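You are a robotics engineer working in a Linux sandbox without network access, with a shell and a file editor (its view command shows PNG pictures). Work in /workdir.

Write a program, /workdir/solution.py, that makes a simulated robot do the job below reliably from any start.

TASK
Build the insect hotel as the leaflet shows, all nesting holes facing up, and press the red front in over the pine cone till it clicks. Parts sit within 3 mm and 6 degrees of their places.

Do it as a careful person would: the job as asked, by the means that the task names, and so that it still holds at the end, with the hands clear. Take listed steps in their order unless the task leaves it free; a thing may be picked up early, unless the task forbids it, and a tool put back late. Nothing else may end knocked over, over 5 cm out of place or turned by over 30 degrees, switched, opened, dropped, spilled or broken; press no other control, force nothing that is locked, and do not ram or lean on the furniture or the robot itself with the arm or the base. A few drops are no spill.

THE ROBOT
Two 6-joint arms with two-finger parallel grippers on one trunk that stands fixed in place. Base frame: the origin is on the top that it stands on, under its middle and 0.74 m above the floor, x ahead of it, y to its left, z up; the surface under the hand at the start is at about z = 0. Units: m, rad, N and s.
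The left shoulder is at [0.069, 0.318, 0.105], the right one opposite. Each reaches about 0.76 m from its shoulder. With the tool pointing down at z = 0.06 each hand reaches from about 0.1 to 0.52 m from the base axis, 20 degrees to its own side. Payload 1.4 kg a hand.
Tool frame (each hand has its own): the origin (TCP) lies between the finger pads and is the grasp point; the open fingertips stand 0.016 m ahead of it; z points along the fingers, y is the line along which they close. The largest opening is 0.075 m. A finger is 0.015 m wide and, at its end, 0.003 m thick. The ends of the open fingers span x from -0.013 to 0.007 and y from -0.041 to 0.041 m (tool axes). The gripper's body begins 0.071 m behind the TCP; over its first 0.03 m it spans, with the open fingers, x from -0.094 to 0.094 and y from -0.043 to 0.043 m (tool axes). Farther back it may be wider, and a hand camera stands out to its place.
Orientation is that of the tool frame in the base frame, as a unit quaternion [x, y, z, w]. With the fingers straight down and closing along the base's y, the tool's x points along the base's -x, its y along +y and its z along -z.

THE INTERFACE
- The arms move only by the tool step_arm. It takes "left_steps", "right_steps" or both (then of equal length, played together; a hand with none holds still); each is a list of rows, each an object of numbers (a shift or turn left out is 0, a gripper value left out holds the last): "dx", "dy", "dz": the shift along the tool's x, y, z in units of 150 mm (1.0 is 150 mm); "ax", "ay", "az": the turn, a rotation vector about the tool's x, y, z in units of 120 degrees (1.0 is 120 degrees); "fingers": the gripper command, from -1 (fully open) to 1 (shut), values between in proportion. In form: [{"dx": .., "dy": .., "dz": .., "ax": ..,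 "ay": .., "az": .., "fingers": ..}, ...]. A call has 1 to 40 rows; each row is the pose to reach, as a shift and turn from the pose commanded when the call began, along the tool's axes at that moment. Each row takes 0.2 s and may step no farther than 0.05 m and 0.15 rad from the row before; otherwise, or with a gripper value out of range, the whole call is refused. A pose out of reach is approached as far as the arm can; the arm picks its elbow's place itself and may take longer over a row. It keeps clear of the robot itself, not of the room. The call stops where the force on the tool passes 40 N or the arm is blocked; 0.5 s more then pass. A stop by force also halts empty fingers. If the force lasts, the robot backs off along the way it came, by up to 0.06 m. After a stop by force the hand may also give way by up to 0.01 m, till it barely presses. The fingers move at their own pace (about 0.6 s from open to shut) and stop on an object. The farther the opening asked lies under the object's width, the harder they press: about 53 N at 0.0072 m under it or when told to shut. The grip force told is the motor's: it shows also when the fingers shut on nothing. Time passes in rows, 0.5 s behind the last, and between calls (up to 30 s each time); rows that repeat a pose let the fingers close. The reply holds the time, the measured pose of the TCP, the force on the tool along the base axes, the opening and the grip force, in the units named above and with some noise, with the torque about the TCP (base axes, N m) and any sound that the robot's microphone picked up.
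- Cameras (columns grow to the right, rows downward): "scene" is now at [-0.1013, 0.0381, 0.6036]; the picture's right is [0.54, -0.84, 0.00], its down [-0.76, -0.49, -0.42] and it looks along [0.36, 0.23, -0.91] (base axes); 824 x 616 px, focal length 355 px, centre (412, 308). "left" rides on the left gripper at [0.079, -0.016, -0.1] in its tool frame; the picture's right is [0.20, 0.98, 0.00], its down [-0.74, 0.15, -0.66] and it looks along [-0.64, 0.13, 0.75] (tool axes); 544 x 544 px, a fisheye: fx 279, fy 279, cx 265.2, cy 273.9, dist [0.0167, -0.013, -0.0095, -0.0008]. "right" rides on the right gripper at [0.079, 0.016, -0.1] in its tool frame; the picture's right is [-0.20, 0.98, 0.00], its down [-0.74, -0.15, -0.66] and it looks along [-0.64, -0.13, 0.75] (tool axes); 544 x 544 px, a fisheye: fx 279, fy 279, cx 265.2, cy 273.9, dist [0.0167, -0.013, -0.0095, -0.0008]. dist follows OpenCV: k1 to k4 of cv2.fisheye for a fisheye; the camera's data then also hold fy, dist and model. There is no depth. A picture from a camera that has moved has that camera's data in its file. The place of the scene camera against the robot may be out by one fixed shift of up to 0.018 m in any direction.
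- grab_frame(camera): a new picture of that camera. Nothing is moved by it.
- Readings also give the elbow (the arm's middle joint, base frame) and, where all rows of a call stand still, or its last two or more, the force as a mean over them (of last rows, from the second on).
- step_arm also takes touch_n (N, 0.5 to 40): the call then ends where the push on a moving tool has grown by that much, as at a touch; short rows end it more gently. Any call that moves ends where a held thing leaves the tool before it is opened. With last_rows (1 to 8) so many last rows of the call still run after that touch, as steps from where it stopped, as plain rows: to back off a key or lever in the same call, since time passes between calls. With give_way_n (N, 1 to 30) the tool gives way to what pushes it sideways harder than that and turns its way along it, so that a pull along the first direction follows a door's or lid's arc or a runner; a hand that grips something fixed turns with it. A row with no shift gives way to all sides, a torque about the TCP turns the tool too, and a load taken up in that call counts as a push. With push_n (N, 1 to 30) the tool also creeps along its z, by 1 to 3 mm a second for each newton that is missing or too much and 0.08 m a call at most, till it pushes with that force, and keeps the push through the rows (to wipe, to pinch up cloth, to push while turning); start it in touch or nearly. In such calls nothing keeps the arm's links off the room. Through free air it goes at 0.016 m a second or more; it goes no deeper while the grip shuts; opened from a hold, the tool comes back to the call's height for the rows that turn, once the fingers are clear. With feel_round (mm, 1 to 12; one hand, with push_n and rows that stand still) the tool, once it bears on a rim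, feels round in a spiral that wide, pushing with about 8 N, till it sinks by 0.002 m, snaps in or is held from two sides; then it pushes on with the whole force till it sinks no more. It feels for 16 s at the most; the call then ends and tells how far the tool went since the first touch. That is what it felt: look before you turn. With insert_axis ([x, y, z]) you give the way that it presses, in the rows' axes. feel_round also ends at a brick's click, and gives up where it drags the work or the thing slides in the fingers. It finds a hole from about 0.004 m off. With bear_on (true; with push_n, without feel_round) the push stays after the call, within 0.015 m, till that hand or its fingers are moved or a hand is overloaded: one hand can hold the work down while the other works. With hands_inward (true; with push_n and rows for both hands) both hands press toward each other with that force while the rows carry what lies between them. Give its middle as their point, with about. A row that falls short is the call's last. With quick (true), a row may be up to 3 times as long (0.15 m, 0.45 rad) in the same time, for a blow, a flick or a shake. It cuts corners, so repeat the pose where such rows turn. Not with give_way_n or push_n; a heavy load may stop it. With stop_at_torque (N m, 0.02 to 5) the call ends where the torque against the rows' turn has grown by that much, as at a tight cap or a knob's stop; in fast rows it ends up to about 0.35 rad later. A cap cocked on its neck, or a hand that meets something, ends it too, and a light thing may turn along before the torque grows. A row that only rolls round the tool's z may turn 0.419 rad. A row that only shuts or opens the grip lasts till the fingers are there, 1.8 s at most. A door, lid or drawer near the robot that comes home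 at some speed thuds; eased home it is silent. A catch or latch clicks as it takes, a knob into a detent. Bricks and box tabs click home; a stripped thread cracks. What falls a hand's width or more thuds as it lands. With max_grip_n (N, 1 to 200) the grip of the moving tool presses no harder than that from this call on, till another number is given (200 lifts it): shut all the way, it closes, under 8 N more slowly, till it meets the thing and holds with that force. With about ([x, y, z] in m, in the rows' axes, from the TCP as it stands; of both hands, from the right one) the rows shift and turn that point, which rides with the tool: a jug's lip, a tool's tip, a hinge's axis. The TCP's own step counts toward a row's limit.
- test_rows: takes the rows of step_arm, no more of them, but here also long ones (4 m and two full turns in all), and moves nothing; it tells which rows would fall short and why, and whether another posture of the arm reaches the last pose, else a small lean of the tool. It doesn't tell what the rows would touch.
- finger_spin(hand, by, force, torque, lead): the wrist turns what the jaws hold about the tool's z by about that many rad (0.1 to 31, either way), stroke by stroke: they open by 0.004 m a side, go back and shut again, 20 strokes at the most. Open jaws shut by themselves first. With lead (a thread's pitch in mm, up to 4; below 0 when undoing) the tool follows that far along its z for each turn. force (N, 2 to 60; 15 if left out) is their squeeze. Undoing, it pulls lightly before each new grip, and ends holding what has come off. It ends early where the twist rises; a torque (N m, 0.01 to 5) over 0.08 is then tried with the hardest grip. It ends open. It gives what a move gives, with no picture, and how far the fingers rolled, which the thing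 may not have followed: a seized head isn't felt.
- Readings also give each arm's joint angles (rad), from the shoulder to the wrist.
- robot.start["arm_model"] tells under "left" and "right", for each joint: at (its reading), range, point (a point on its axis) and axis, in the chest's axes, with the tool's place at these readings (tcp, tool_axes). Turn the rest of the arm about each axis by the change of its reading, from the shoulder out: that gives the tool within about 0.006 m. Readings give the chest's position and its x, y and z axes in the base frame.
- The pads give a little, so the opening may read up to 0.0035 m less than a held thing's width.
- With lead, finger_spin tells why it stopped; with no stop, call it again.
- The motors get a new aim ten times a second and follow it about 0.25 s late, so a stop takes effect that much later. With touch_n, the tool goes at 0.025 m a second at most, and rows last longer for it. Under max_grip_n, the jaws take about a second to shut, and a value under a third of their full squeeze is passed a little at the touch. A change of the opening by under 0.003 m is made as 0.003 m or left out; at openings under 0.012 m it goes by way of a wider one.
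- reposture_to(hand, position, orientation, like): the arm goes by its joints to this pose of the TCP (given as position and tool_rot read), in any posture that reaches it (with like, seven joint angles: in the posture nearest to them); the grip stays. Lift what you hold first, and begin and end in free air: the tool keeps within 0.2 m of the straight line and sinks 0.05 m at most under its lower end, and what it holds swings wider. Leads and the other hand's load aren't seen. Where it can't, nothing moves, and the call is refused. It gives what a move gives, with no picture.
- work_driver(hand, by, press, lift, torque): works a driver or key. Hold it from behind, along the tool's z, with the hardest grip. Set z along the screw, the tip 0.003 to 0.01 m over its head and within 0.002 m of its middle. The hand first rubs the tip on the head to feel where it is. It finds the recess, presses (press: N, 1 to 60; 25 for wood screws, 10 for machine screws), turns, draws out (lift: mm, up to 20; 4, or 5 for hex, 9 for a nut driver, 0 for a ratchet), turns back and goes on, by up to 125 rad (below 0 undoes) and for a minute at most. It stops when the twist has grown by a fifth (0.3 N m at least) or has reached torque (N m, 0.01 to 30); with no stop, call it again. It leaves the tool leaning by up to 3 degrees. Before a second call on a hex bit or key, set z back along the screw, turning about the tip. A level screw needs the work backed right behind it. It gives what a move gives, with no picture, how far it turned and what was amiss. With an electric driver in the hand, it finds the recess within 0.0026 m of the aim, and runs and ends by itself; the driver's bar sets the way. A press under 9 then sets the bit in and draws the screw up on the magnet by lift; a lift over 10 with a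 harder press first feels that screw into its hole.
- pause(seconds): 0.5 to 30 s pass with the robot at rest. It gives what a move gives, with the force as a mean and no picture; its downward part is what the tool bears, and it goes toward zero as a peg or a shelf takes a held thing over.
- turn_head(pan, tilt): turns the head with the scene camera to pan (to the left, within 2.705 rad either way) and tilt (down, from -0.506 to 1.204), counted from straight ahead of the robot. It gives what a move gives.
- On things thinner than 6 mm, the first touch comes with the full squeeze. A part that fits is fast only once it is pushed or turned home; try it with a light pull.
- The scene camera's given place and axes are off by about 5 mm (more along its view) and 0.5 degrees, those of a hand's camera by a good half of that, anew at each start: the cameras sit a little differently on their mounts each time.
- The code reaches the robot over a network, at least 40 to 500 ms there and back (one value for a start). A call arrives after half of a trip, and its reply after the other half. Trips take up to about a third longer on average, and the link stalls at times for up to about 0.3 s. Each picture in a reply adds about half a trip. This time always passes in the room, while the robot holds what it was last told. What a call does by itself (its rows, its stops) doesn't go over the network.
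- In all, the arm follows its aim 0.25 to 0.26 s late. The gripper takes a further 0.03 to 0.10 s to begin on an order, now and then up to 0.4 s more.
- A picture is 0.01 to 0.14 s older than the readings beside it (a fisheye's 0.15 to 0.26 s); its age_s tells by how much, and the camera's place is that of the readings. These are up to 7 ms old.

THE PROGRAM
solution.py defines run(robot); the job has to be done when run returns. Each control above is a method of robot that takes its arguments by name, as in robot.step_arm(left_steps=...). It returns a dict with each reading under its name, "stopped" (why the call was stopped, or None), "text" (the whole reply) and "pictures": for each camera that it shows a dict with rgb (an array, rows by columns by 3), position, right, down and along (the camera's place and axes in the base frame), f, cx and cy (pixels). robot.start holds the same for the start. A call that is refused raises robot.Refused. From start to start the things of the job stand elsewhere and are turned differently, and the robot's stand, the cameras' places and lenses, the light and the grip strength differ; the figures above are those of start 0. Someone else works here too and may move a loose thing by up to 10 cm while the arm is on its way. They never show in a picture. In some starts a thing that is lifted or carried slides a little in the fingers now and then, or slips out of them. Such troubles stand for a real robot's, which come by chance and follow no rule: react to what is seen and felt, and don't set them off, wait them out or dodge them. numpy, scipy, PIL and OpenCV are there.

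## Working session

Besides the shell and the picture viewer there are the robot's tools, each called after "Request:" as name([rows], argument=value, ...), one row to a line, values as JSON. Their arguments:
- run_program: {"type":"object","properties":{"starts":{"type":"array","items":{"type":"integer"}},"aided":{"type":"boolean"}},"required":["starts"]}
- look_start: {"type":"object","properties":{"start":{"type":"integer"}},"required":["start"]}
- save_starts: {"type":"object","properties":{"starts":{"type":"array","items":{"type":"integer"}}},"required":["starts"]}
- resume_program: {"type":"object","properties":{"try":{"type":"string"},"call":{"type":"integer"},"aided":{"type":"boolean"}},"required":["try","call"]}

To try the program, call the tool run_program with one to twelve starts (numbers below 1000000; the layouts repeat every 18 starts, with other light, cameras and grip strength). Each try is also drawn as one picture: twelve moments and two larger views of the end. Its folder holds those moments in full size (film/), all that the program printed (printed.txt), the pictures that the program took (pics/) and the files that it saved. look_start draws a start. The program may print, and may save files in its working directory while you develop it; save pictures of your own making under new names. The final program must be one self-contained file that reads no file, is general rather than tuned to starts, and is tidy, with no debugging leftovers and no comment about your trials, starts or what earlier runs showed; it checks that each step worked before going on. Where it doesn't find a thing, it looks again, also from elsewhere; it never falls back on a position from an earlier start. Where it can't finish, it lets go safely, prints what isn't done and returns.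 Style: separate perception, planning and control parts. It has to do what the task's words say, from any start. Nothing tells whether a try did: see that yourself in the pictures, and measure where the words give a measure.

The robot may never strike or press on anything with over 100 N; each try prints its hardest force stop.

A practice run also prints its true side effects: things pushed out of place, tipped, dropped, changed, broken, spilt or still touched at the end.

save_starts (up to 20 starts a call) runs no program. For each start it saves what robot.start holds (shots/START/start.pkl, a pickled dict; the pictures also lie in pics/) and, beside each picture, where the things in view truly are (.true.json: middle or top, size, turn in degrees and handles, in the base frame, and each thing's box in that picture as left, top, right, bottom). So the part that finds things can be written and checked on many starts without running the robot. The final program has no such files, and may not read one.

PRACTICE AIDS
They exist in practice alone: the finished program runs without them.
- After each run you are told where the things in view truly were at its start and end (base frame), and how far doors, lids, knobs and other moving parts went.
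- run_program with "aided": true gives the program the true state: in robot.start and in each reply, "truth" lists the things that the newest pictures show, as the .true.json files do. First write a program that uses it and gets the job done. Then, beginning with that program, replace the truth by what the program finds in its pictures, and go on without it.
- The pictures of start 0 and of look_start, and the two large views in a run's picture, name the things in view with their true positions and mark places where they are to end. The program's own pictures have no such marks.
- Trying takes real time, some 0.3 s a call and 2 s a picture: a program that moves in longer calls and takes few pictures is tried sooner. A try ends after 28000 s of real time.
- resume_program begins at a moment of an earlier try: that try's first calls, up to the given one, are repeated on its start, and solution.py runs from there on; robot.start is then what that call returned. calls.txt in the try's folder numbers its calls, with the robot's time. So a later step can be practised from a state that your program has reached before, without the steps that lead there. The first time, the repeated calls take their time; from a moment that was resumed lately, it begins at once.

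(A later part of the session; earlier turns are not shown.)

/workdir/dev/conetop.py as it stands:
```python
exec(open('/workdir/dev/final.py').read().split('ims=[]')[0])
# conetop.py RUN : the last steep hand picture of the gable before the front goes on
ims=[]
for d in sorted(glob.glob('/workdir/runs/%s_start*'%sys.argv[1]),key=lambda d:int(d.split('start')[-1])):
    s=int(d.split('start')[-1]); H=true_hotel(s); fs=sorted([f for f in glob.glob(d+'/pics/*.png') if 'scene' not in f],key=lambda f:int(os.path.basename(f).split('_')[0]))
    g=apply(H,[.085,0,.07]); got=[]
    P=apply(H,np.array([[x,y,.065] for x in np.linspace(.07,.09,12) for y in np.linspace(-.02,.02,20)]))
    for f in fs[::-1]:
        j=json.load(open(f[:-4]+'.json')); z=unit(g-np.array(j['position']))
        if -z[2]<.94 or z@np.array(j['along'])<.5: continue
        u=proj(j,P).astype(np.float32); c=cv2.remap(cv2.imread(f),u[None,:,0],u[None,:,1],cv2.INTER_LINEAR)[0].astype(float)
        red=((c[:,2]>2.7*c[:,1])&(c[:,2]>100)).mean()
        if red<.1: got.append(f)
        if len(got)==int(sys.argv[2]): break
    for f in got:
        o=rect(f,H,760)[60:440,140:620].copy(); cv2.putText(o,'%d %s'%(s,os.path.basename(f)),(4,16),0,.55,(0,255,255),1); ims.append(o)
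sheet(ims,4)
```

Request:
run_program(starts=[170,171,172,173,174,175,176,177,178,179])

```text
start 170: the program ran to its end; ended at 1813 s after 628 calls; force stops 0; side effects: none; picture: runs/047_start170/film.png
truly, at the start (base frame, m): short divider middle [0.4, -0.045, 0.038], turned 0.0 degrees; long divider middle [0.4, -0.105, 0.038], turned 0.0 degrees; bamboo tube middle [0.145, 0.446, 0.034], turned 9.0 degrees; bamboo tube middle [0.224, 0.508, 0.046], turned 1.0 degrees; bamboo tube middle [0.162, 0.235, 0.012], turned -92.0 degrees; bamboo tube middle [0.286, 0.504, 0.046], turned -15.0 degrees; bamboo tube middle [0.375, 0.518, 0.046], turned 165.0 degrees; bamboo tube middle [0.305, 0.35, 0.046], turned -150.0 degrees; bamboo tube middle [0.305, 0.29, 0.046], turned -100.0 degrees; drilled block middle [0.17, 0.115, 0.034], turned -149.0 degrees; drilled block middle [0.16, 0.017, 0.034], turned -15.0 degrees; drilled block middle [0.179, -0.06, 0.034], turned -33.0 degrees; nesting brick middle [0.257, -0.178, 0.046], turned -94.0 degrees; reed bundle middle [0.385, 0.29, 0.046], turned -90.0 degrees; pine cone middle [0.477, 0.309, 0.033], turned 56.0 degrees; roof board middle [0.4, -0.174, 0.052], turned 0.0 degrees
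truly, at the end (base frame, m): short divider middle [0.295, 0.121, 0.046], turned 0.0 degrees; long divider middle [0.294, 0.12, 0.046], turned 90.0 degrees; bamboo tube middle [0.311, 0.053, 0.054], turned 61.0 degrees; bamboo tube middle [0.277, 0.188, 0.054], turned -78.0 degrees; bamboo tube middle [0.252, 0.137, 0.054], turned -118.0 degrees; bamboo tube middle [0.337, 0.053, 0.054], turned 120.0 degrees; bamboo tube middle [0.252, 0.188, 0.054], turned -81.0 degrees; bamboo tube middle [0.278, 0.137, 0.054], turned 145.0 degrees; bamboo tube middle [0.277, 0.164, 0.054], turned 165.0 degrees; bamboo tube middle [0.252, 0.164, 0.054], turned -127.0 degrees; drilled block middle [0.265, 0.104, 0.054], turned 90.0 degrees; drilled block middle [0.265, 0.078, 0.054], turned -90.0 degrees; drilled block middle [0.264, 0.053, 0.054], turned -90.0 degrees; nesting brick middle [0.324, 0.163, 0.054], turned -90.0 degrees; reed bundle middle [0.326, 0.092, 0.054], turned 168.0 degrees; roof board middle [0.401, 0.066, 0.053], turned -135.0 degrees

start 171: the program ran to its end; ended at 1498 s after 523 calls; force stops 0; side effects: none; picture: runs/047_start171/film.png
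truly, at the start (base frame, m): short divider middle [0.4, -0.145, 0.038], turned 0.0 degrees; long divider middle [0.4, -0.205, 0.038], turned 0.0 degrees; bamboo tube middle [0.162, 0.331, 0.034], turned -35.0 degrees; bamboo tube middle [0.184, 0.417, 0.034], turned 123.0 degrees; bamboo tube middle [0.181, 0.127, 0.034], turned 43.0 degrees; bamboo tube middle [0.15, 0.051, 0.034], turned -150.0 degrees; bamboo tube middle [0.337, 0.417, 0.046], turned -172.0 degrees; bamboo tube middle [0.34, 0.323, 0.046], turned -129.0 degrees; bamboo tube middle [0.305, 0.25, 0.046], turned -150.0 degrees; bamboo tube middle [0.305, 0.19, 0.046], turned -100.0 degrees; drilled block middle [0.156, 0.197, 0.012], turned 98.0 degrees; drilled block middle [0.173, -0.258, 0.034], turned 57.0 degrees; drilled block middle [0.182, -0.06, 0.034], turned 7.0 degrees; nesting brick middle [0.213, -0.377, 0.046], turned 161.0 degrees; reed bundle middle [0.369, 0.157, 0.046], turned -38.0 degrees; pine cone middle [0.458, 0.195, 0.033], turned -90.0 degrees
truly, at the end (base frame, m): short divider middle [0.294, 0.019, 0.046], turned 0.0 degrees; long divider middle [0.294, 0.019, 0.046], turned 90.0 degrees; bamboo tube middle [0.337, -0.048, 0.054], turned -20.0 degrees; bamboo tube middle [0.277, 0.086, 0.054], turned -101.0 degrees; bamboo tube middle [0.277, 0.036, 0.054], turned 148.0 degrees; bamboo tube middle [0.277, 0.061, 0.054], turned -70.0 degrees; bamboo tube middle [0.252, 0.062, 0.054], turned 141.0 degrees; bamboo tube middle [0.252, 0.036, 0.054], turned 145.0 degrees; bamboo tube middle [0.311, -0.048, 0.054], turned 154.0 degrees; bamboo tube middle [0.251, 0.086, 0.054], turned -86.0 degrees; drilled block middle [0.264, 0.001, 0.054], turned 90.0 degrees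; drilled block middle [0.264, -0.024, 0.054], turned -90.0 degrees; drilled block middle [0.264, -0.048, 0.054], turned 90.0 degrees; nesting brick middle [0.324, 0.062, 0.054], turned -90.0 degrees; reed bundle middle [0.324, -0.01, 0.054], turned -53.0 degrees; roof board middle [0.401, 0.072, 0.053], turned -45.0 degrees

start 172: the program ran to its end; ended at 1972 s after 715 calls; force stops 0; side effects: none; picture: runs/047_start172/film.png
truly, at the start (base frame, m): short divider middle [0.4, -0.245, 0.038], turned 0.0 degrees; long divider middle [0.4, -0.305, 0.038], turned 0.0 degrees; bamboo tube middle [0.189, 0.237, 0.034], turned -43.0 degrees; bamboo tube middle [0.17, 0.286, 0.012], turned -88.0 degrees; bamboo tube middle [0.149, 0.051, 0.034], turned 94.0 degrees; bamboo tube middle [0.195, 0.156, 0.034], turned 73.0 degrees; bamboo tube middle [0.305, 0.27, 0.046], turned 110.0 degrees; bamboo tube middle [0.292, 0.369, 0.012], turned -179.0 degrees; bamboo tube middle [0.305, 0.15, 0.046], turned -150.0 degrees; bamboo tube middle [0.305, 0.09, 0.046], turned -100.0 degrees; drilled block middle [0.282, -0.214, 0.046], turned 8.0 degrees; drilled block middle [0.158, -0.1, 0.034], turned 2.0 degrees; drilled block middle [0.19, -0.205, 0.034], turned 163.0 degrees; nesting brick middle [0.168, -0.439, 0.039], turned -121.0 degrees; reed bundle middle [0.385, 0.09, 0.046], turned -90.0 degrees; pine cone middle [0.468, 0.055, 0.033], turned 19.0 degrees
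truly, at the end (base frame, m): short divider middle [0.294, -0.08, 0.046], turned 0.0 degrees; long divider middle [0.294, -0.08, 0.046], turned 90.0 degrees; bamboo tube middle [0.278, -0.04, 0.054], turned -125.0 degrees; bamboo tube middle [0.337, -0.147, 0.054], turned -175.0 degrees; bamboo tube middle [0.278, -0.013, 0.054], turned 79.0 degrees; bamboo tube middle [0.254, -0.037, 0.054], turned 74.0 degrees; bamboo tube middle [0.251, -0.013, 0.054], turned 58.0 degrees; bamboo tube middle [0.311, -0.146, 0.054], turned 99.0 degrees; bamboo tube middle [0.251, -0.063, 0.054], turned -178.0 degrees; bamboo tube middle [0.277, -0.063, 0.054], turned -105.0 degrees; drilled block middle [0.264, -0.098, 0.054], turned 90.0 degrees; drilled block middle [0.264, -0.147, 0.054], turned -90.0 degrees; drilled block middle [0.264, -0.123, 0.054], turned -90.0 degrees; nesting brick middle [0.324, -0.038, 0.054], turned 90.0 degrees; reed bundle middle [0.325, -0.109, 0.054], turned -156.0 degrees; roof board middle [0.402, -0.027, 0.053], turned -45.0 degrees

start 173: the program ran to its end; ended at 1831 s after 621 calls; force stops 0; side effects: none; picture: runs/047_start173/film.png
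truly, at the start (base frame, m): short divider middle [0.4, -0.045, 0.038], turned 0.0 degrees; long divider middle [0.4, -0.105, 0.038], turned 0.0 degrees; bamboo tube middle [0.161, 0.442, 0.012], turned -89.0 degrees; bamboo tube middle [0.171, 0.555, 0.012], turned 49.0 degrees; bamboo tube middle [0.161, 0.35, 0.012], turned 90.0 degrees; bamboo tube middle [0.163, 0.018, 0.034], turned 27.0 degrees; bamboo tube middle [0.522, 0.385, 0.023], turned 94.0 degrees; bamboo tube middle [0.305, 0.41, 0.046], turned 160.0 degrees; bamboo tube middle [0.342, 0.352, 0.046], turned -156.0 degrees; bamboo tube middle [0.307, 0.249, 0.046], turned 72.0 degrees; drilled block middle [0.148, -0.075, 0.034], turned 176.0 degrees; drilled block middle [0.167, -0.162, 0.034], turned 93.0 degrees; drilled block middle [0.284, -0.159, 0.046], turned -135.0 degrees; nesting brick middle [0.217, -0.258, 0.046], turned 7.0 degrees; reed bundle middle [0.385, 0.29, 0.046], turned -90.0 degrees; pine cone middle [0.458, 0.295, 0.033], turned -90.0 degrees
truly, at the end (base frame, m): short divider middle [0.295, 0.121, 0.046], turned 0.0 degrees; long divider middle [0.294, 0.12, 0.046], turned 90.0 degrees; bamboo tube middle [0.277, 0.163, 0.054], turned 85.0 degrees; bamboo tube middle [0.253, 0.164, 0.054], turned 146.0 degrees; bamboo tube middle [0.336, 0.054, 0.054], turned -78.0 degrees; bamboo tube middle [0.251, 0.188, 0.054], turned -169.0 degrees; bamboo tube middle [0.311, 0.053, 0.054], turned 146.0 degrees; bamboo tube middle [0.275, 0.187, 0.054], turned -9.0 degrees; bamboo tube middle [0.252, 0.139, 0.054], turned 135.0 degrees; bamboo tube middle [0.278, 0.138, 0.054], turned -14.0 degrees; drilled block middle [0.264, 0.054, 0.054], turned -90.0 degrees; drilled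 block middle [0.264, 0.102, 0.054], turned 90.0 degrees; drilled block middle [0.264, 0.078, 0.054], turned -90.0 degrees; nesting brick middle [0.324, 0.162, 0.054], turned -90.0 degrees; reed bundle middle [0.325, 0.092, 0.054], turned 75.0 degrees; roof board middle [0.401, 0.067, 0.053], turned -135.0 degrees

start 174: the program ran to its end; ended at 1750 s after 633 calls; force stops 0; side effects: none; picture: runs/047_start174/film.png
truly, at the start (base frame, m): short divider middle [0.4, -0.045, 0.038], turned 0.0 degrees; long divider middle [0.4, -0.105, 0.038], turned 0.0 degrees; bamboo tube middle [0.153, 0.438, 0.034], turned 31.0 degrees; bamboo tube middle [0.273, 0.572, 0.012], turned 179.0 degrees; bamboo tube middle [0.174, 0.153, 0.034], turned 171.0 degrees; bamboo tube middle [0.197, 0.04, 0.034], turned 42.0 degrees; bamboo tube middle [0.336, 0.507, 0.046], turned 7.0 degrees; bamboo tube middle [0.433, 0.564, 0.012], turned 0.0 degrees; bamboo tube middle [0.341, 0.365, 0.046], turned 38.0 degrees; bamboo tube middle [0.305, 0.29, 0.046], turned -100.0 degrees; drilled block middle [0.177, -0.079, 0.039], turned 111.0 degrees; drilled block middle [0.153, 0.085, 0.034], turned -179.0 degrees; drilled block middle [0.279, -0.054, 0.046], turned 166.0 degrees; nesting brick middle [0.146, -0.257, 0.025], turned 79.0 degrees; reed bundle middle [0.385, 0.29, 0.046], turned -90.0 degrees; pine cone middle [0.454, 0.256, 0.033], turned -126.0 degrees
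truly, at the end (base frame, m): short divider middle [0.295, 0.12, 0.046], turned 1.0 degrees; long divider middle [0.295, 0.12, 0.046], turned 91.0 degrees; bamboo tube middle [0.278, 0.163, 0.054], turned -1.0 degrees; bamboo tube middle [0.312, 0.053, 0.054], turned 81.0 degrees; bamboo tube middle [0.277, 0.187, 0.054], turned -103.0 degrees; bamboo tube middle [0.278, 0.137, 0.054], turned 9.0 degrees; bamboo tube middle [0.252, 0.187, 0.054], turned -43.0 degrees; bamboo tube middle [0.336, 0.054, 0.054], turned -168.0 degrees; bamboo tube middle [0.252, 0.137, 0.054], turned -42.0 degrees; bamboo tube middle [0.252, 0.163, 0.054], turned 118.0 degrees; drilled block middle [0.266, 0.103, 0.054], turned 91.0 degrees; drilled block middle [0.266, 0.053, 0.054], turned -89.0 degrees; drilled block middle [0.266, 0.077, 0.054], turned 91.0 degrees; nesting brick middle [0.325, 0.162, 0.054], turned -90.0 degrees; reed bundle middle [0.324, 0.092, 0.054], turned -176.0 degrees; roof board middle [0.403, 0.068, 0.053], turned -134.0 degrees

start 175: the program ran to its end; ended at 1251 s after 464 calls; force stops 0; side effects: none; picture: runs/047_start175/film.png
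truly, at the start (base frame, m): short divider middle [0.4, 0.055, 0.038], turned 0.0 degrees; long divider middle [0.4, -0.005, 0.038], turned 0.0 degrees; bamboo tube middle [0.168, 0.614, 0.034], turned 31.0 degrees; bamboo tube middle [0.177, 0.527, 0.034], turned 51.0 degrees; bamboo tube middle [0.173, 0.425, 0.034], turned 93.0 degrees; bamboo tube middle [0.187, 0.182, 0.034], turned 163.0 degrees; bamboo tube middle [0.35, 0.52, 0.046], turned -119.0 degrees; bamboo tube middle [0.486, 0.493, 0.046], turned -33.0 degrees; bamboo tube middle [0.305, 0.45, 0.046], turned -150.0 degrees; bamboo tube middle [0.305, 0.39, 0.046], turned -100.0 degrees; drilled block middle [0.156, -0.055, 0.034], turned -44.0 degrees; drilled block middle [0.181, 0.031, 0.034], turned 52.0 degrees; drilled block middle [0.247, 0.051, 0.046], turned -134.0 degrees; nesting brick middle [0.272, -0.168, 0.046], turned -167.0 degrees; reed bundle middle [0.389, 0.406, 0.046], turned -154.0 degrees; pine cone middle [0.458, 0.395, 0.033], turned -90.0 degrees
truly, at the end (base frame, m): short divider middle [0.295, 0.22, 0.046], turned 0.0 degrees; long divider middle [0.295, 0.22, 0.046], turned -90.0 degrees; bamboo tube middle [0.253, 0.287, 0.054], turned -28.0 degrees; bamboo tube middle [0.278, 0.237, 0.054], turned -20.0 degrees; bamboo tube middle [0.312, 0.153, 0.054], turned 10.0 degrees; bamboo tube middle [0.336, 0.152, 0.054], turned -124.0 degrees; bamboo tube middle [0.278, 0.287, 0.054], turned 139.0 degrees; bamboo tube middle [0.253, 0.263, 0.054], turned -124.0 degrees; bamboo tube middle [0.278, 0.263, 0.054], turned 140.0 degrees; bamboo tube middle [0.253, 0.237, 0.054], turned -137.0 degrees; drilled block middle [0.264, 0.153, 0.054], turned 90.0 degrees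; drilled block middle [0.265, 0.177, 0.054], turned -90.0 degrees; drilled block middle [0.265, 0.202, 0.054], turned -91.0 degrees; nesting brick middle [0.325, 0.261, 0.054], turned 90.0 degrees; reed bundle middle [0.325, 0.191, 0.054], turned 176.0 degrees; roof board middle [0.403, 0.272, 0.053], turned -46.0 degrees

start 176: the program ran to its end; ended at 1423 s after 521 calls; force stops 0; side effects: none; picture: runs/047_start176/film.png
truly, at the start (base frame, m): short divider middle [0.4, -0.145, 0.038], turned 0.0 degrees; long divider middle [0.4, -0.205, 0.038], turned 0.0 degrees; bamboo tube middle [0.168, 0.341, 0.034], turned -52.0 degrees; bamboo tube middle [0.217, 0.408, 0.046], turned 146.0 degrees; bamboo tube middle [0.179, 0.031, 0.034], turned -179.0 degrees; bamboo tube middle [0.186, 0.189, 0.034], turned -173.0 degrees; bamboo tube middle [0.305, 0.37, 0.046], turned 110.0 degrees; bamboo tube middle [0.292, 0.459, 0.012], turned 2.0 degrees; bamboo tube middle [0.354, 0.271, 0.046], turned 11.0 degrees; bamboo tube middle [0.305, 0.19, 0.046], turned -100.0 degrees; drilled block middle [0.283, -0.253, 0.046], turned -176.0 degrees; drilled block middle [0.16, 0.112, 0.034], turned -136.0 degrees; drilled block middle [0.177, -0.131, 0.034], turned -48.0 degrees; nesting brick middle [0.261, -0.354, 0.046], turned -174.0 degrees; reed bundle middle [0.385, 0.19, 0.046], turned -90.0 degrees; pine cone middle [0.448, 0.189, 0.033], turned 158.0 degrees
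truly, at the end (base frame, m): short divider middle [0.294, 0.02, 0.046], turned 0.0 degrees; long divider middle [0.294, 0.019, 0.046], turned 90.0 degrees; bamboo tube middle [0.337, -0.047, 0.054], turned -34.0 degrees; bamboo tube middle [0.276, 0.062, 0.054], turned 55.0 degrees; bamboo tube middle [0.278, 0.086, 0.054], turned -177.0 degrees; bamboo tube middle [0.252, 0.037, 0.054], turned -174.0 degrees; bamboo tube middle [0.252, 0.063, 0.054], turned -13.0 degrees; bamboo tube middle [0.311, -0.048, 0.054], turned -45.0 degrees; bamboo tube middle [0.278, 0.037, 0.054], turned -101.0 degrees; bamboo tube middle [0.252, 0.086, 0.054], turned 10.0 degrees; drilled block middle [0.264, -0.023, 0.054], turned -90.0 degrees; drilled block middle [0.264, -0.047, 0.054], turned -90.0 degrees; drilled block middle [0.264, 0.001, 0.054], turned -90.0 degrees; nesting brick middle [0.324, 0.062, 0.054], turned -90.0 degrees; reed bundle middle [0.323, -0.009, 0.054], turned -55.0 degrees; roof board middle [0.402, 0.073, 0.053], turned -45.0 degrees

start 177: the program ran to its end; ended at 2095 s after 714 calls; force stops 0; side effects: none; picture: runs/047_start177/film.png
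truly, at the start (base frame, m): short divider middle [0.4, -0.145, 0.038], turned 0.0 degrees; long divider middle [0.4, -0.205, 0.038], turned 0.0 degrees; bamboo tube middle [0.224, 0.41, 0.046], turned 102.0 degrees; bamboo tube middle [0.174, 0.315, 0.012], turned -83.0 degrees; bamboo tube middle [0.151, 0.213, 0.034], turned 89.0 degrees; bamboo tube middle [0.185, 0.142, 0.034], turned 49.0 degrees; bamboo tube middle [0.305, 0.37, 0.046], turned 110.0 degrees; bamboo tube middle [0.305, 0.31, 0.046], turned 160.0 degrees; bamboo tube middle [0.305, 0.25, 0.046], turned -150.0 degrees; bamboo tube middle [0.305, 0.19, 0.046], turned -100.0 degrees; drilled block middle [0.179, -0.215, 0.039], turned 53.0 degrees; drilled block middle [0.165, -0.075, 0.034], turned -128.0 degrees; drilled block middle [0.271, -0.196, 0.046], turned -145.0 degrees; nesting brick middle [0.173, -0.283, 0.034], turned -89.0 degrees; reed bundle middle [0.385, 0.19, 0.046], turned -90.0 degrees; pine cone middle [0.458, 0.195, 0.033], turned -90.0 degrees
truly, at the end (base frame, m): short divider middle [0.295, 0.02, 0.046], turned -1.0 degrees; long divider middle [0.295, 0.019, 0.046], turned 89.0 degrees; bamboo tube middle [0.253, 0.037, 0.054], turned -7.0 degrees; bamboo tube middle [0.337, -0.048, 0.054], turned 146.0 degrees; bamboo tube middle [0.278, 0.061, 0.054], turned 166.0 degrees; bamboo tube middle [0.278, 0.085, 0.054], turned 28.0 degrees; bamboo tube middle [0.311, -0.048, 0.054], turned -2.0 degrees; bamboo tube middle [0.253, 0.087, 0.054], turned 101.0 degrees; bamboo tube middle [0.278, 0.036, 0.054], turned 137.0 degrees; bamboo tube middle [0.253, 0.063, 0.054], turned -148.0 degrees; drilled block middle [0.265, -0.023, 0.054], turned -91.0 degrees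; drilled block middle [0.264, -0.047, 0.054], turned 89.0 degrees; drilled block middle [0.265, 0.002, 0.054], turned 89.0 degrees; nesting brick middle [0.325, 0.061, 0.054], turned -91.0 degrees; reed bundle middle [0.323, -0.01, 0.054], turned -160.0 degrees; roof board middle [0.402, 0.072, 0.053], turned -46.0 degrees

start 178: the program ran to its end; ended at 1509 s after 525 calls; force stops 0; side effects: none; picture: runs/047_start178/film.png
truly, at the start (base frame, m): short divider middle [0.4, -0.195, 0.038], turned 0.0 degrees; long divider middle [0.4, -0.255, 0.038], turned 0.0 degrees; bamboo tube middle [0.191, 0.255, 0.034], turned -8.0 degrees; bamboo tube middle [0.194, 0.311, 0.034], turned 28.0 degrees; bamboo tube middle [0.186, 0.048, 0.034], turned 33.0 degrees; bamboo tube middle [0.16, 0.151, 0.012], turned -77.0 degrees; bamboo tube middle [0.331, 0.414, 0.012], turned 4.0 degrees; bamboo tube middle [0.305, 0.26, 0.046], turned 160.0 degrees; bamboo tube middle [0.35, 0.198, 0.046], turned 31.0 degrees; bamboo tube middle [0.305, 0.14, 0.046], turned -100.0 degrees; drilled block middle [0.171, -0.232, 0.034], turned -154.0 degrees; drilled block middle [0.158, -0.173, 0.012], turned 111.0 degrees; drilled block middle [0.252, -0.31, 0.046], turned -90.0 degrees; nesting brick middle [0.271, -0.443, 0.044], turned 117.0 degrees; reed bundle middle [0.383, 0.119, 0.046], turned 79.0 degrees; pine cone middle [0.461, 0.124, 0.033], turned 60.0 degrees
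truly, at the end (base frame, m): short divider middle [0.294, -0.03, 0.046], turned 0.0 degrees; long divider middle [0.294, -0.03, 0.046], turned 90.0 degrees; bamboo tube middle [0.252, 0.013, 0.054], turned -2.0 degrees; bamboo tube middle [0.277, 0.013, 0.054], turned 29.0 degrees; bamboo tube middle [0.277, 0.037, 0.054], turned 61.0 degrees; bamboo tube middle [0.337, -0.096, 0.054], turned -133.0 degrees; bamboo tube middle [0.311, -0.097, 0.054], turned -89.0 degrees; bamboo tube middle [0.277, -0.013, 0.054], turned 79.0 degrees; bamboo tube middle [0.251, 0.036, 0.054], turned 128.0 degrees; bamboo tube middle [0.251, -0.013, 0.054], turned 11.0 degrees; drilled block middle [0.264, -0.073, 0.054], turned -90.0 degrees; drilled block middle [0.264, -0.049, 0.054], turned -90.0 degrees; drilled block middle [0.264, -0.097, 0.054], turned 90.0 degrees; nesting brick middle [0.324, 0.012, 0.054], turned -90.0 degrees; reed bundle middle [0.323, -0.059, 0.054], turned -6.0 degrees; roof board middle [0.401, 0.023, 0.053], turned -45.0 degrees

start 179: the program ran to its end; ended at 1371 s after 491 calls; force stops 0; side effects: none; picture: runs/047_start179/film.png
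truly, at the start (base frame, m): short divider middle [0.4, -0.145, 0.038], turned 0.0 degrees; long divider middle [0.4, -0.205, 0.038], turned 0.0 degrees; bamboo tube middle [0.217, 0.414, 0.046], turned 28.0 degrees; bamboo tube middle [0.149, 0.038, 0.034], turned -76.0 degrees; bamboo tube middle [0.152, 0.304, 0.034], turned 122.0 degrees; bamboo tube middle [0.305, 0.37, 0.046], turned 110.0 degrees; bamboo tube middle [0.353, 0.309, 0.046], turned -16.0 degrees; bamboo tube middle [0.305, 0.25, 0.046], turned -150.0 degrees; bamboo tube middle [0.48, 0.252, 0.046], turned -99.0 degrees; drilled block middle [0.151, -0.212, 0.034], turned 22.0 degrees; drilled block middle [0.157, -0.066, 0.034], turned 158.0 degrees; drilled block middle [0.282, -0.147, 0.046], turned 96.0 degrees; nesting brick middle [0.227, -0.304, 0.046], turned -22.0 degrees; reed bundle middle [0.385, 0.19, 0.046], turned -90.0 degrees; pine cone middle [0.465, 0.168, 0.033], turned -97.0 degrees; roof board middle [0.4, -0.274, 0.052], turned 0.0 degrees
truly, at the end (base frame, m): short divider middle [0.295, 0.02, 0.046], turned 0.0 degrees; long divider middle [0.294, 0.019, 0.046], turned 90.0 degrees; bamboo tube middle [0.278, 0.061, 0.054], turned -24.0 degrees; bamboo tube middle [0.311, -0.048, 0.054], turned 128.0 degrees; bamboo tube middle [0.278, 0.086, 0.054], turned 50.0 degrees; bamboo tube middle [0.337, -0.047, 0.054], turned 160.0 degrees; bamboo tube middle [0.253, 0.063, 0.054], turned -13.0 degrees; bamboo tube middle [0.278, 0.036, 0.054], turned -49.0 degrees; bamboo tube middle [0.252, 0.087, 0.054], turned -58.0 degrees; bamboo tube middle [0.253, 0.036, 0.054], turned -56.0 degrees; drilled block middle [0.265, 0.001, 0.054], turned -90.0 degrees; drilled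 block middle [0.265, -0.047, 0.054], turned 90.0 degrees; drilled block middle [0.265, -0.023, 0.054], turned 90.0 degrees; nesting brick middle [0.324, 0.062, 0.054], turned 90.0 degrees; reed bundle middle [0.324, -0.009, 0.054], turned -77.0 degrees; roof board middle [0.402, 0.072, 0.053], turned -45.0 degrees
```

```bash
cd /workdir; md5sum solution.py bak/final_047.py; grep -n "log(" solution.py; cat runs/047_start17*/printed.txt | head; cat dev/final.py; python dev/final.py 047
```

```text
b3f2492818992fdd2e1dbf292515cf2c  solution.py
b3f2492818992fdd2e1dbf292515cf2c  bak/final_047.py
1111:            fine, coarse = (cv2.GaussianBlur(np.log(view.rgb[..., 1] + 5.0), (0, 0), blur) for blur in (0.7, 2))
exec(open('/workdir/dev/lib.py').read())
# final.py RUN : last hand pictures that show the hotel, rectified to a common look
def proj(j,P):
    R=np.array([j['right'],j['down'],j['along']]); c=(P-np.array(j['position']))@R.T
    if 'dist' in j and j['dist']:
        r=np.linalg.norm(c[...,:2],axis=-1)+1e-9; th=np.arctan2(r,c[...,2]); k=j['dist']; t=th*(1+k[0]*th**2+k[1]*th**4+k[2]*th**6+k[3]*th**8)
        u=c[...,:2]/r[...,None]*t[...,None]
    else: u=c[...,:2]/c[...,2:]
    return u*[j['f'],j.get('fy',j['f'])]+[j['cx'],j['cy']]
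def rect(f,H,S=480):
    j=json.load(open(f[:-4]+'.json')); im=cv2.imread(f); e=np.array(j['position']); m=apply(H,[.045,0,.07]); z=unit(m-e)
    up=np.array([1.,0,0]); x=unit(np.cross(z,up)); y=np.cross(z,x); g=np.linspace(-.15,.15,S)
    P=m+g[None,:,None]*x+g[:,None,None]*y; u=proj(j,P).astype(np.float32)
    o=cv2.remap(im,u[...,0],u[...,1],cv2.INTER_CUBIC); o=(255*np.clip(o/np.percentile(o,99),0,1)**.8).astype(np.uint8); return o
ims=[]
for d in sorted(glob.glob('/workdir/runs/%s'%(sys.argv[1] if '_' in sys.argv[1] else sys.argv[1]+'_start*')),key=lambda d:int(d.split('start')[-1])):
    s=int(d.split('start')[-1]); fs=sorted([f for f in glob.glob(d+'/pics/*.png') if 'scene' not in f],key=lambda f:int(os.path.basename(f).split('_')[0]))
    k=int(sys.argv[2]) if len(sys.argv)>2 else 1
    o=rect(fs[-k],true_hotel(s)); cv2.putText(o,'%d %s'%(s,os.path.basename(fs[-k])),(4,16),0,.55,(0,255,255),1); ims.append(o)
sheet(ims,4)
```

View /workdir/view/a.png

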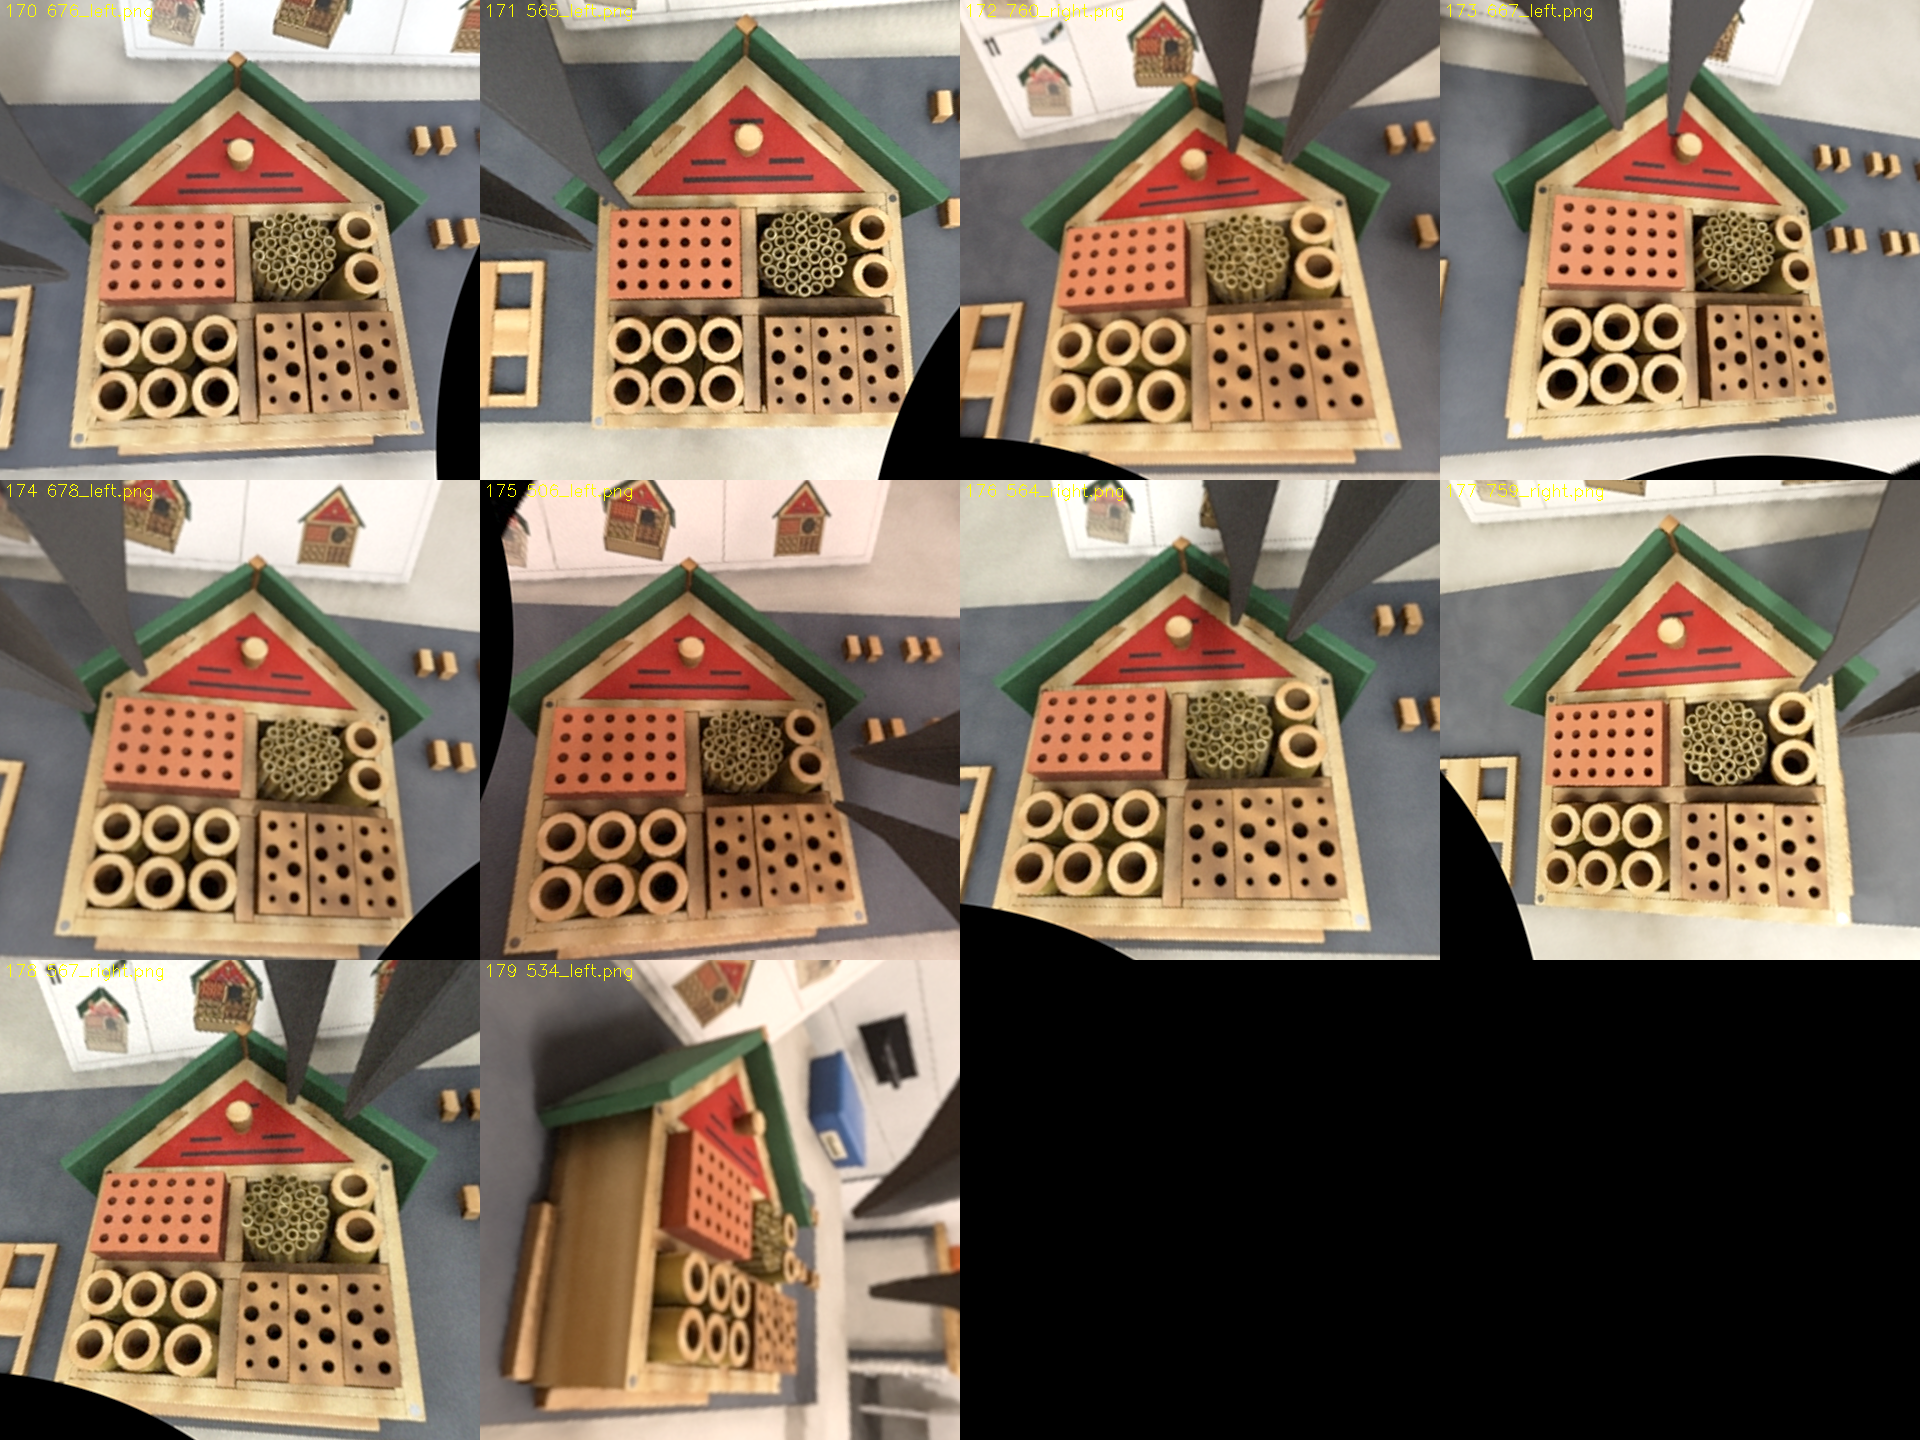

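```bash
cd /workdir; timeout 500 python dev/conemeas.py 047 2>&1 | tail -50; python dev/conetop.py 047 1; head -5 runs/047_start170/calls.txt | cut -c1-250; grep -aic "snap\|click" runs/047_start17*/calls.txt
```

```text
slack 0.003 [0.1  0.   0.04]
170 582_left.png hotel 0.85 clear 0.23 [1.8  0.36]
171 454_left.png hotel 0.83 clear 0.25 [-0.31 -0.79]
172 394_left.png hotel 0.83 clear 0.09 [  0.82 -13.76]
172 582_right.png hotel 0.84 clear 0.20 [ 1.49 -0.52]
172 627_right.png hotel 0.73 clear 0.21 [ 1.79 -0.55]
173 430_left.png hotel 0.83 clear 0.04 [  2.41 -18.88]
173 436_left.png hotel 0.80 clear 0.03 [ -0.37 -20.  ]
173 540_left.png hotel 0.86 clear 0.02 [  8.41 -16.11]
173 566_left.png hotel 0.83 clear 0.19 [1.2  0.06]
174 565_left.png hotel 0.88 clear 0.24 [-2.38 -0.86]
174 577_left.png hotel 0.86 clear 0.23 [0.3  0.11]
175 328_left.png hotel 0.77 clear 0.06 [ 7.91 -9.05]
175 337_left.png hotel 0.82 clear 0.04 [ -2.02 -19.91]
175 417_left.png hotel 0.86 clear 0.21 [ 1.77 -0.57]
175 498_left.png hotel 0.79 clear 0.21 [-1.04  2.86]
175 504_left.png hotel 0.60 clear 0.20 [-0.76  2.55]
176 376_left.png hotel 0.77 clear 0.04 [  4.53 -11.58]
176 423_left.png hotel 0.84 clear 0.20 [2.09 0.22]
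176 438_right.png hotel 0.82 clear 0.23 [1.19 0.41]
177 619_left.png hotel 0.87 clear 0.23 [ 0.35 -1.69]
178 460_right.png hotel 0.85 clear 0.26 [-1.16 -0.86]
179 418_left.png hotel 0.86 clear 0.23 [ 0.62 -0.47]
1 0.1 s grab_frame
2 0.2 s grab_frame
3 5.2 s step_arm
4 6.0 s reposture_to
5 11.0 s step_arm
runs/047_start170/calls.txt:0
runs/047_start171/calls.txt:0
runs/047_start172/calls.txt:0
runs/047_start173/calls.txt:0
runs/047_start174/calls.txt:0
runs/047_start175/calls.txt:0
runs/047_start176/calls.txt:0
runs/047_start177/calls.txt:0
runs/047_start178/calls.txt:0
runs/047_start179/calls.txt:0
```

View /workdir/view/a.png

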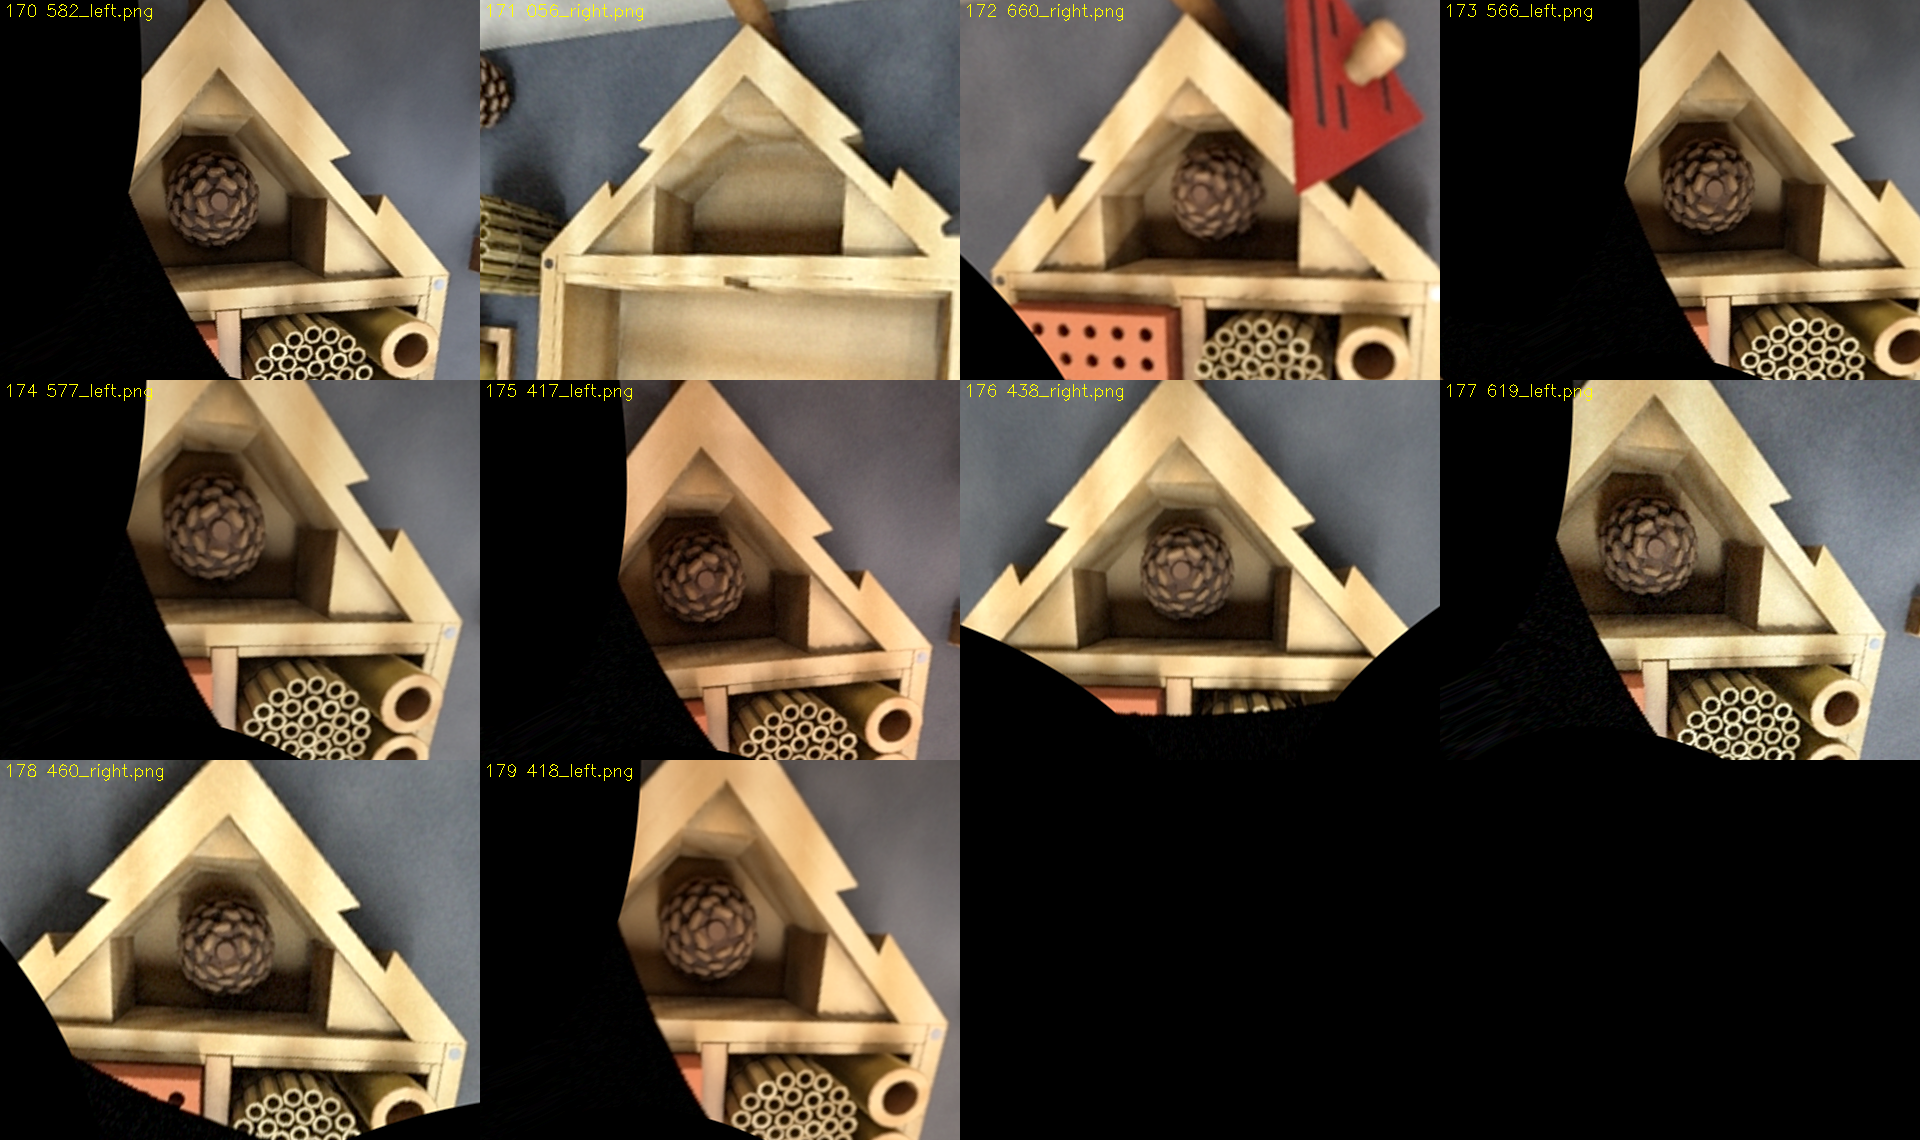

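```bash
cd /workdir; cat > /tmp/m.py <<'E'
import numpy as np
D={
170:dict(s=(295,121),l=(294,120),a=0,t=[(311,53),(277,188),(252,137),(337,53),(252,188),(278,137),(277,164),(252,164)],b=[(265,104),(265,78),(264,53)],k=(324,163),r=(326,92),o=(401,66)),
171:dict(s=(294,19),l=(294,19),a=0,t=[(337,-48),(277,86),(277,36),(277,61),(252,62),(252,36),(311,-48),(251,86)],b=[(264,1),(264,-24),(264,-48)],k=(324,62),r=(324,-10),o=(401,72)),
172:dict(s=(294,-80),l=(294,-80),a=0,t=[(278,-40),(337,-147),(278,-13),(254,-37),(251,-13),(311,-146),(251,-63),(277,-63)],b=[(264,-98),(264,-147),(264,-123)],k=(324,-38),r=(325,-109),o=(402,-27)),
173:dict(s=(295,121),l=(294,120),a=0,t=[(277,163),(253,164),(336,54),(251,188),(311,53),(275,187),(252,139),(278,138)],b=[(264,54),(264,102),(264,78)],k=(324,162),r=(325,92),o=(401,67)),
174:dict(s=(295,120),l=(295,120),a=.6,t=[(278,163),(312,53),(277,187),(278,137),(252,187),(336,54),(252,137),(252,163)],b=[(266,103),(266,53),(266,77)],k=(325,162),r=(324,92),o=(403,68)),
175:dict(s=(295,220),l=(295,220),a=0,t=[(253,287),(278,237),(312,153),(336,152),(278,287),(253,263),(278,263),(253,237)],b=[(264,153),(265,177),(265,202)],k=(325,261),r=(325,191),o=(403,272)),
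176:dict(s=(294,20),l=(294,19),a=0,t=[(337,-47),(276,62),(278,86),(252,37),(252,63),(311,-48),(278,37),(252,86)],b=[(264,-23),(264,-47),(264,1)],k=(324,62),r=(323,-9),o=(402,73)),
177:dict(s=(295,20),l=(295,19),a=-.6,t=[(253,37),(337,-48),(278,61),(278,85),(311,-48),(253,87),(278,36),(253,63)],b=[(265,-23),(264,-47),(265,2)],k=(325,61),r=(323,-10),o=(402,72)),
178:dict(s=(294,-30),l=(294,-30),a=0,t=[(252,13),(277,13),(277,37),(337,-96),(311,-97),(277,-13),(251,36),(251,-13)],b=[(264,-73),(264,-49),(264,-97)],k=(324,12),r=(323,-59),o=(401,23)),
179:dict(s=(295,20),l=(294,19),a=0,t=[(278,61),(311,-48),(278,86),(337,-47),(253,63),(278,36),(252,87),(253,36)],b=[(265,1),(265,-47),(265,-23)],k=(324,62),r=(324,-9),o=(402,72))}
N=dict(t=[(x,y) for x in(-42.4,-17.3) for y in(17.1,41.85,66.6)]+[(17.3,-66.6),(42.4,-66.6)],b=[(-29.85,y) for y in(-66.6,-42.1,-17.6)],k=[(29.85,41.85)],r=[(29.85,-29.4)],o=[(107.3,52.7),(107.3,-52.7)])
for s,d in D.items():
    c=(np.array(d['s'])+d['l'])/2; a=np.radians(d['a']); R=np.array([[np.cos(a),-np.sin(a)],[np.sin(a),np.cos(a)]])
    print(s,{k:round(float(max(np.linalg.norm(np.array(n)-(p-c)@R,axis=1).min() for p in np.reshape(d[k],(-1,2)))),1) for k,n in N.items()})
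E
python /tmp/m.py; for s in 170 171 172 173 174 175 176 177 178 179; do echo "$s: $(grep -aio 'thud\|left the tool\|snap\|click\|blocked\|out of reach' runs/047_start$s/calls.txt | sort | uniq -c | tr '\n' ' ')"; done
```

```text
170 {'t': 1.7, 'b': 1.2, 'k': 0.7, 'r': 1.9, 'o': 2.0}
171 {'t': 1.2, 'b': 0.9, 'k': 1.2, 'r': 0.4, 'o': 0.4}
172 {'t': 2.7, 'b': 0.9, 'k': 0.2, 'r': 1.2, 'o': 0.8}
173 {'t': 2.2, 'b': 1.1, 'k': 0.5, 'r': 1.1, 'o': 1.1}
174 {'t': 2.1, 'b': 1.1, 'k': 0.6, 'r': 1.6, 'o': 0.5}
175 {'t': 2.0, 'b': 1.2, 'k': 0.9, 'r': 0.4, 'o': 1.0}
176 {'t': 1.7, 'b': 0.9, 'k': 0.7, 'r': 1.2, 'o': 1.1}
177 {'t': 1.3, 'b': 0.8, 'k': 0.3, 'r': 1.6, 'o': 1.3}
178 {'t': 1.2, 'b': 1.4, 'k': 0.2, 'r': 0.9, 'o': 0.4}
179 {'t': 1.9, 'b': 1.0, 'k': 0.7, 'r': 1.0, 'o': 0.3}
170: 
171: 
172: 
173: 
174: 
175: 
176: 
177: 
178: 
179: 
```

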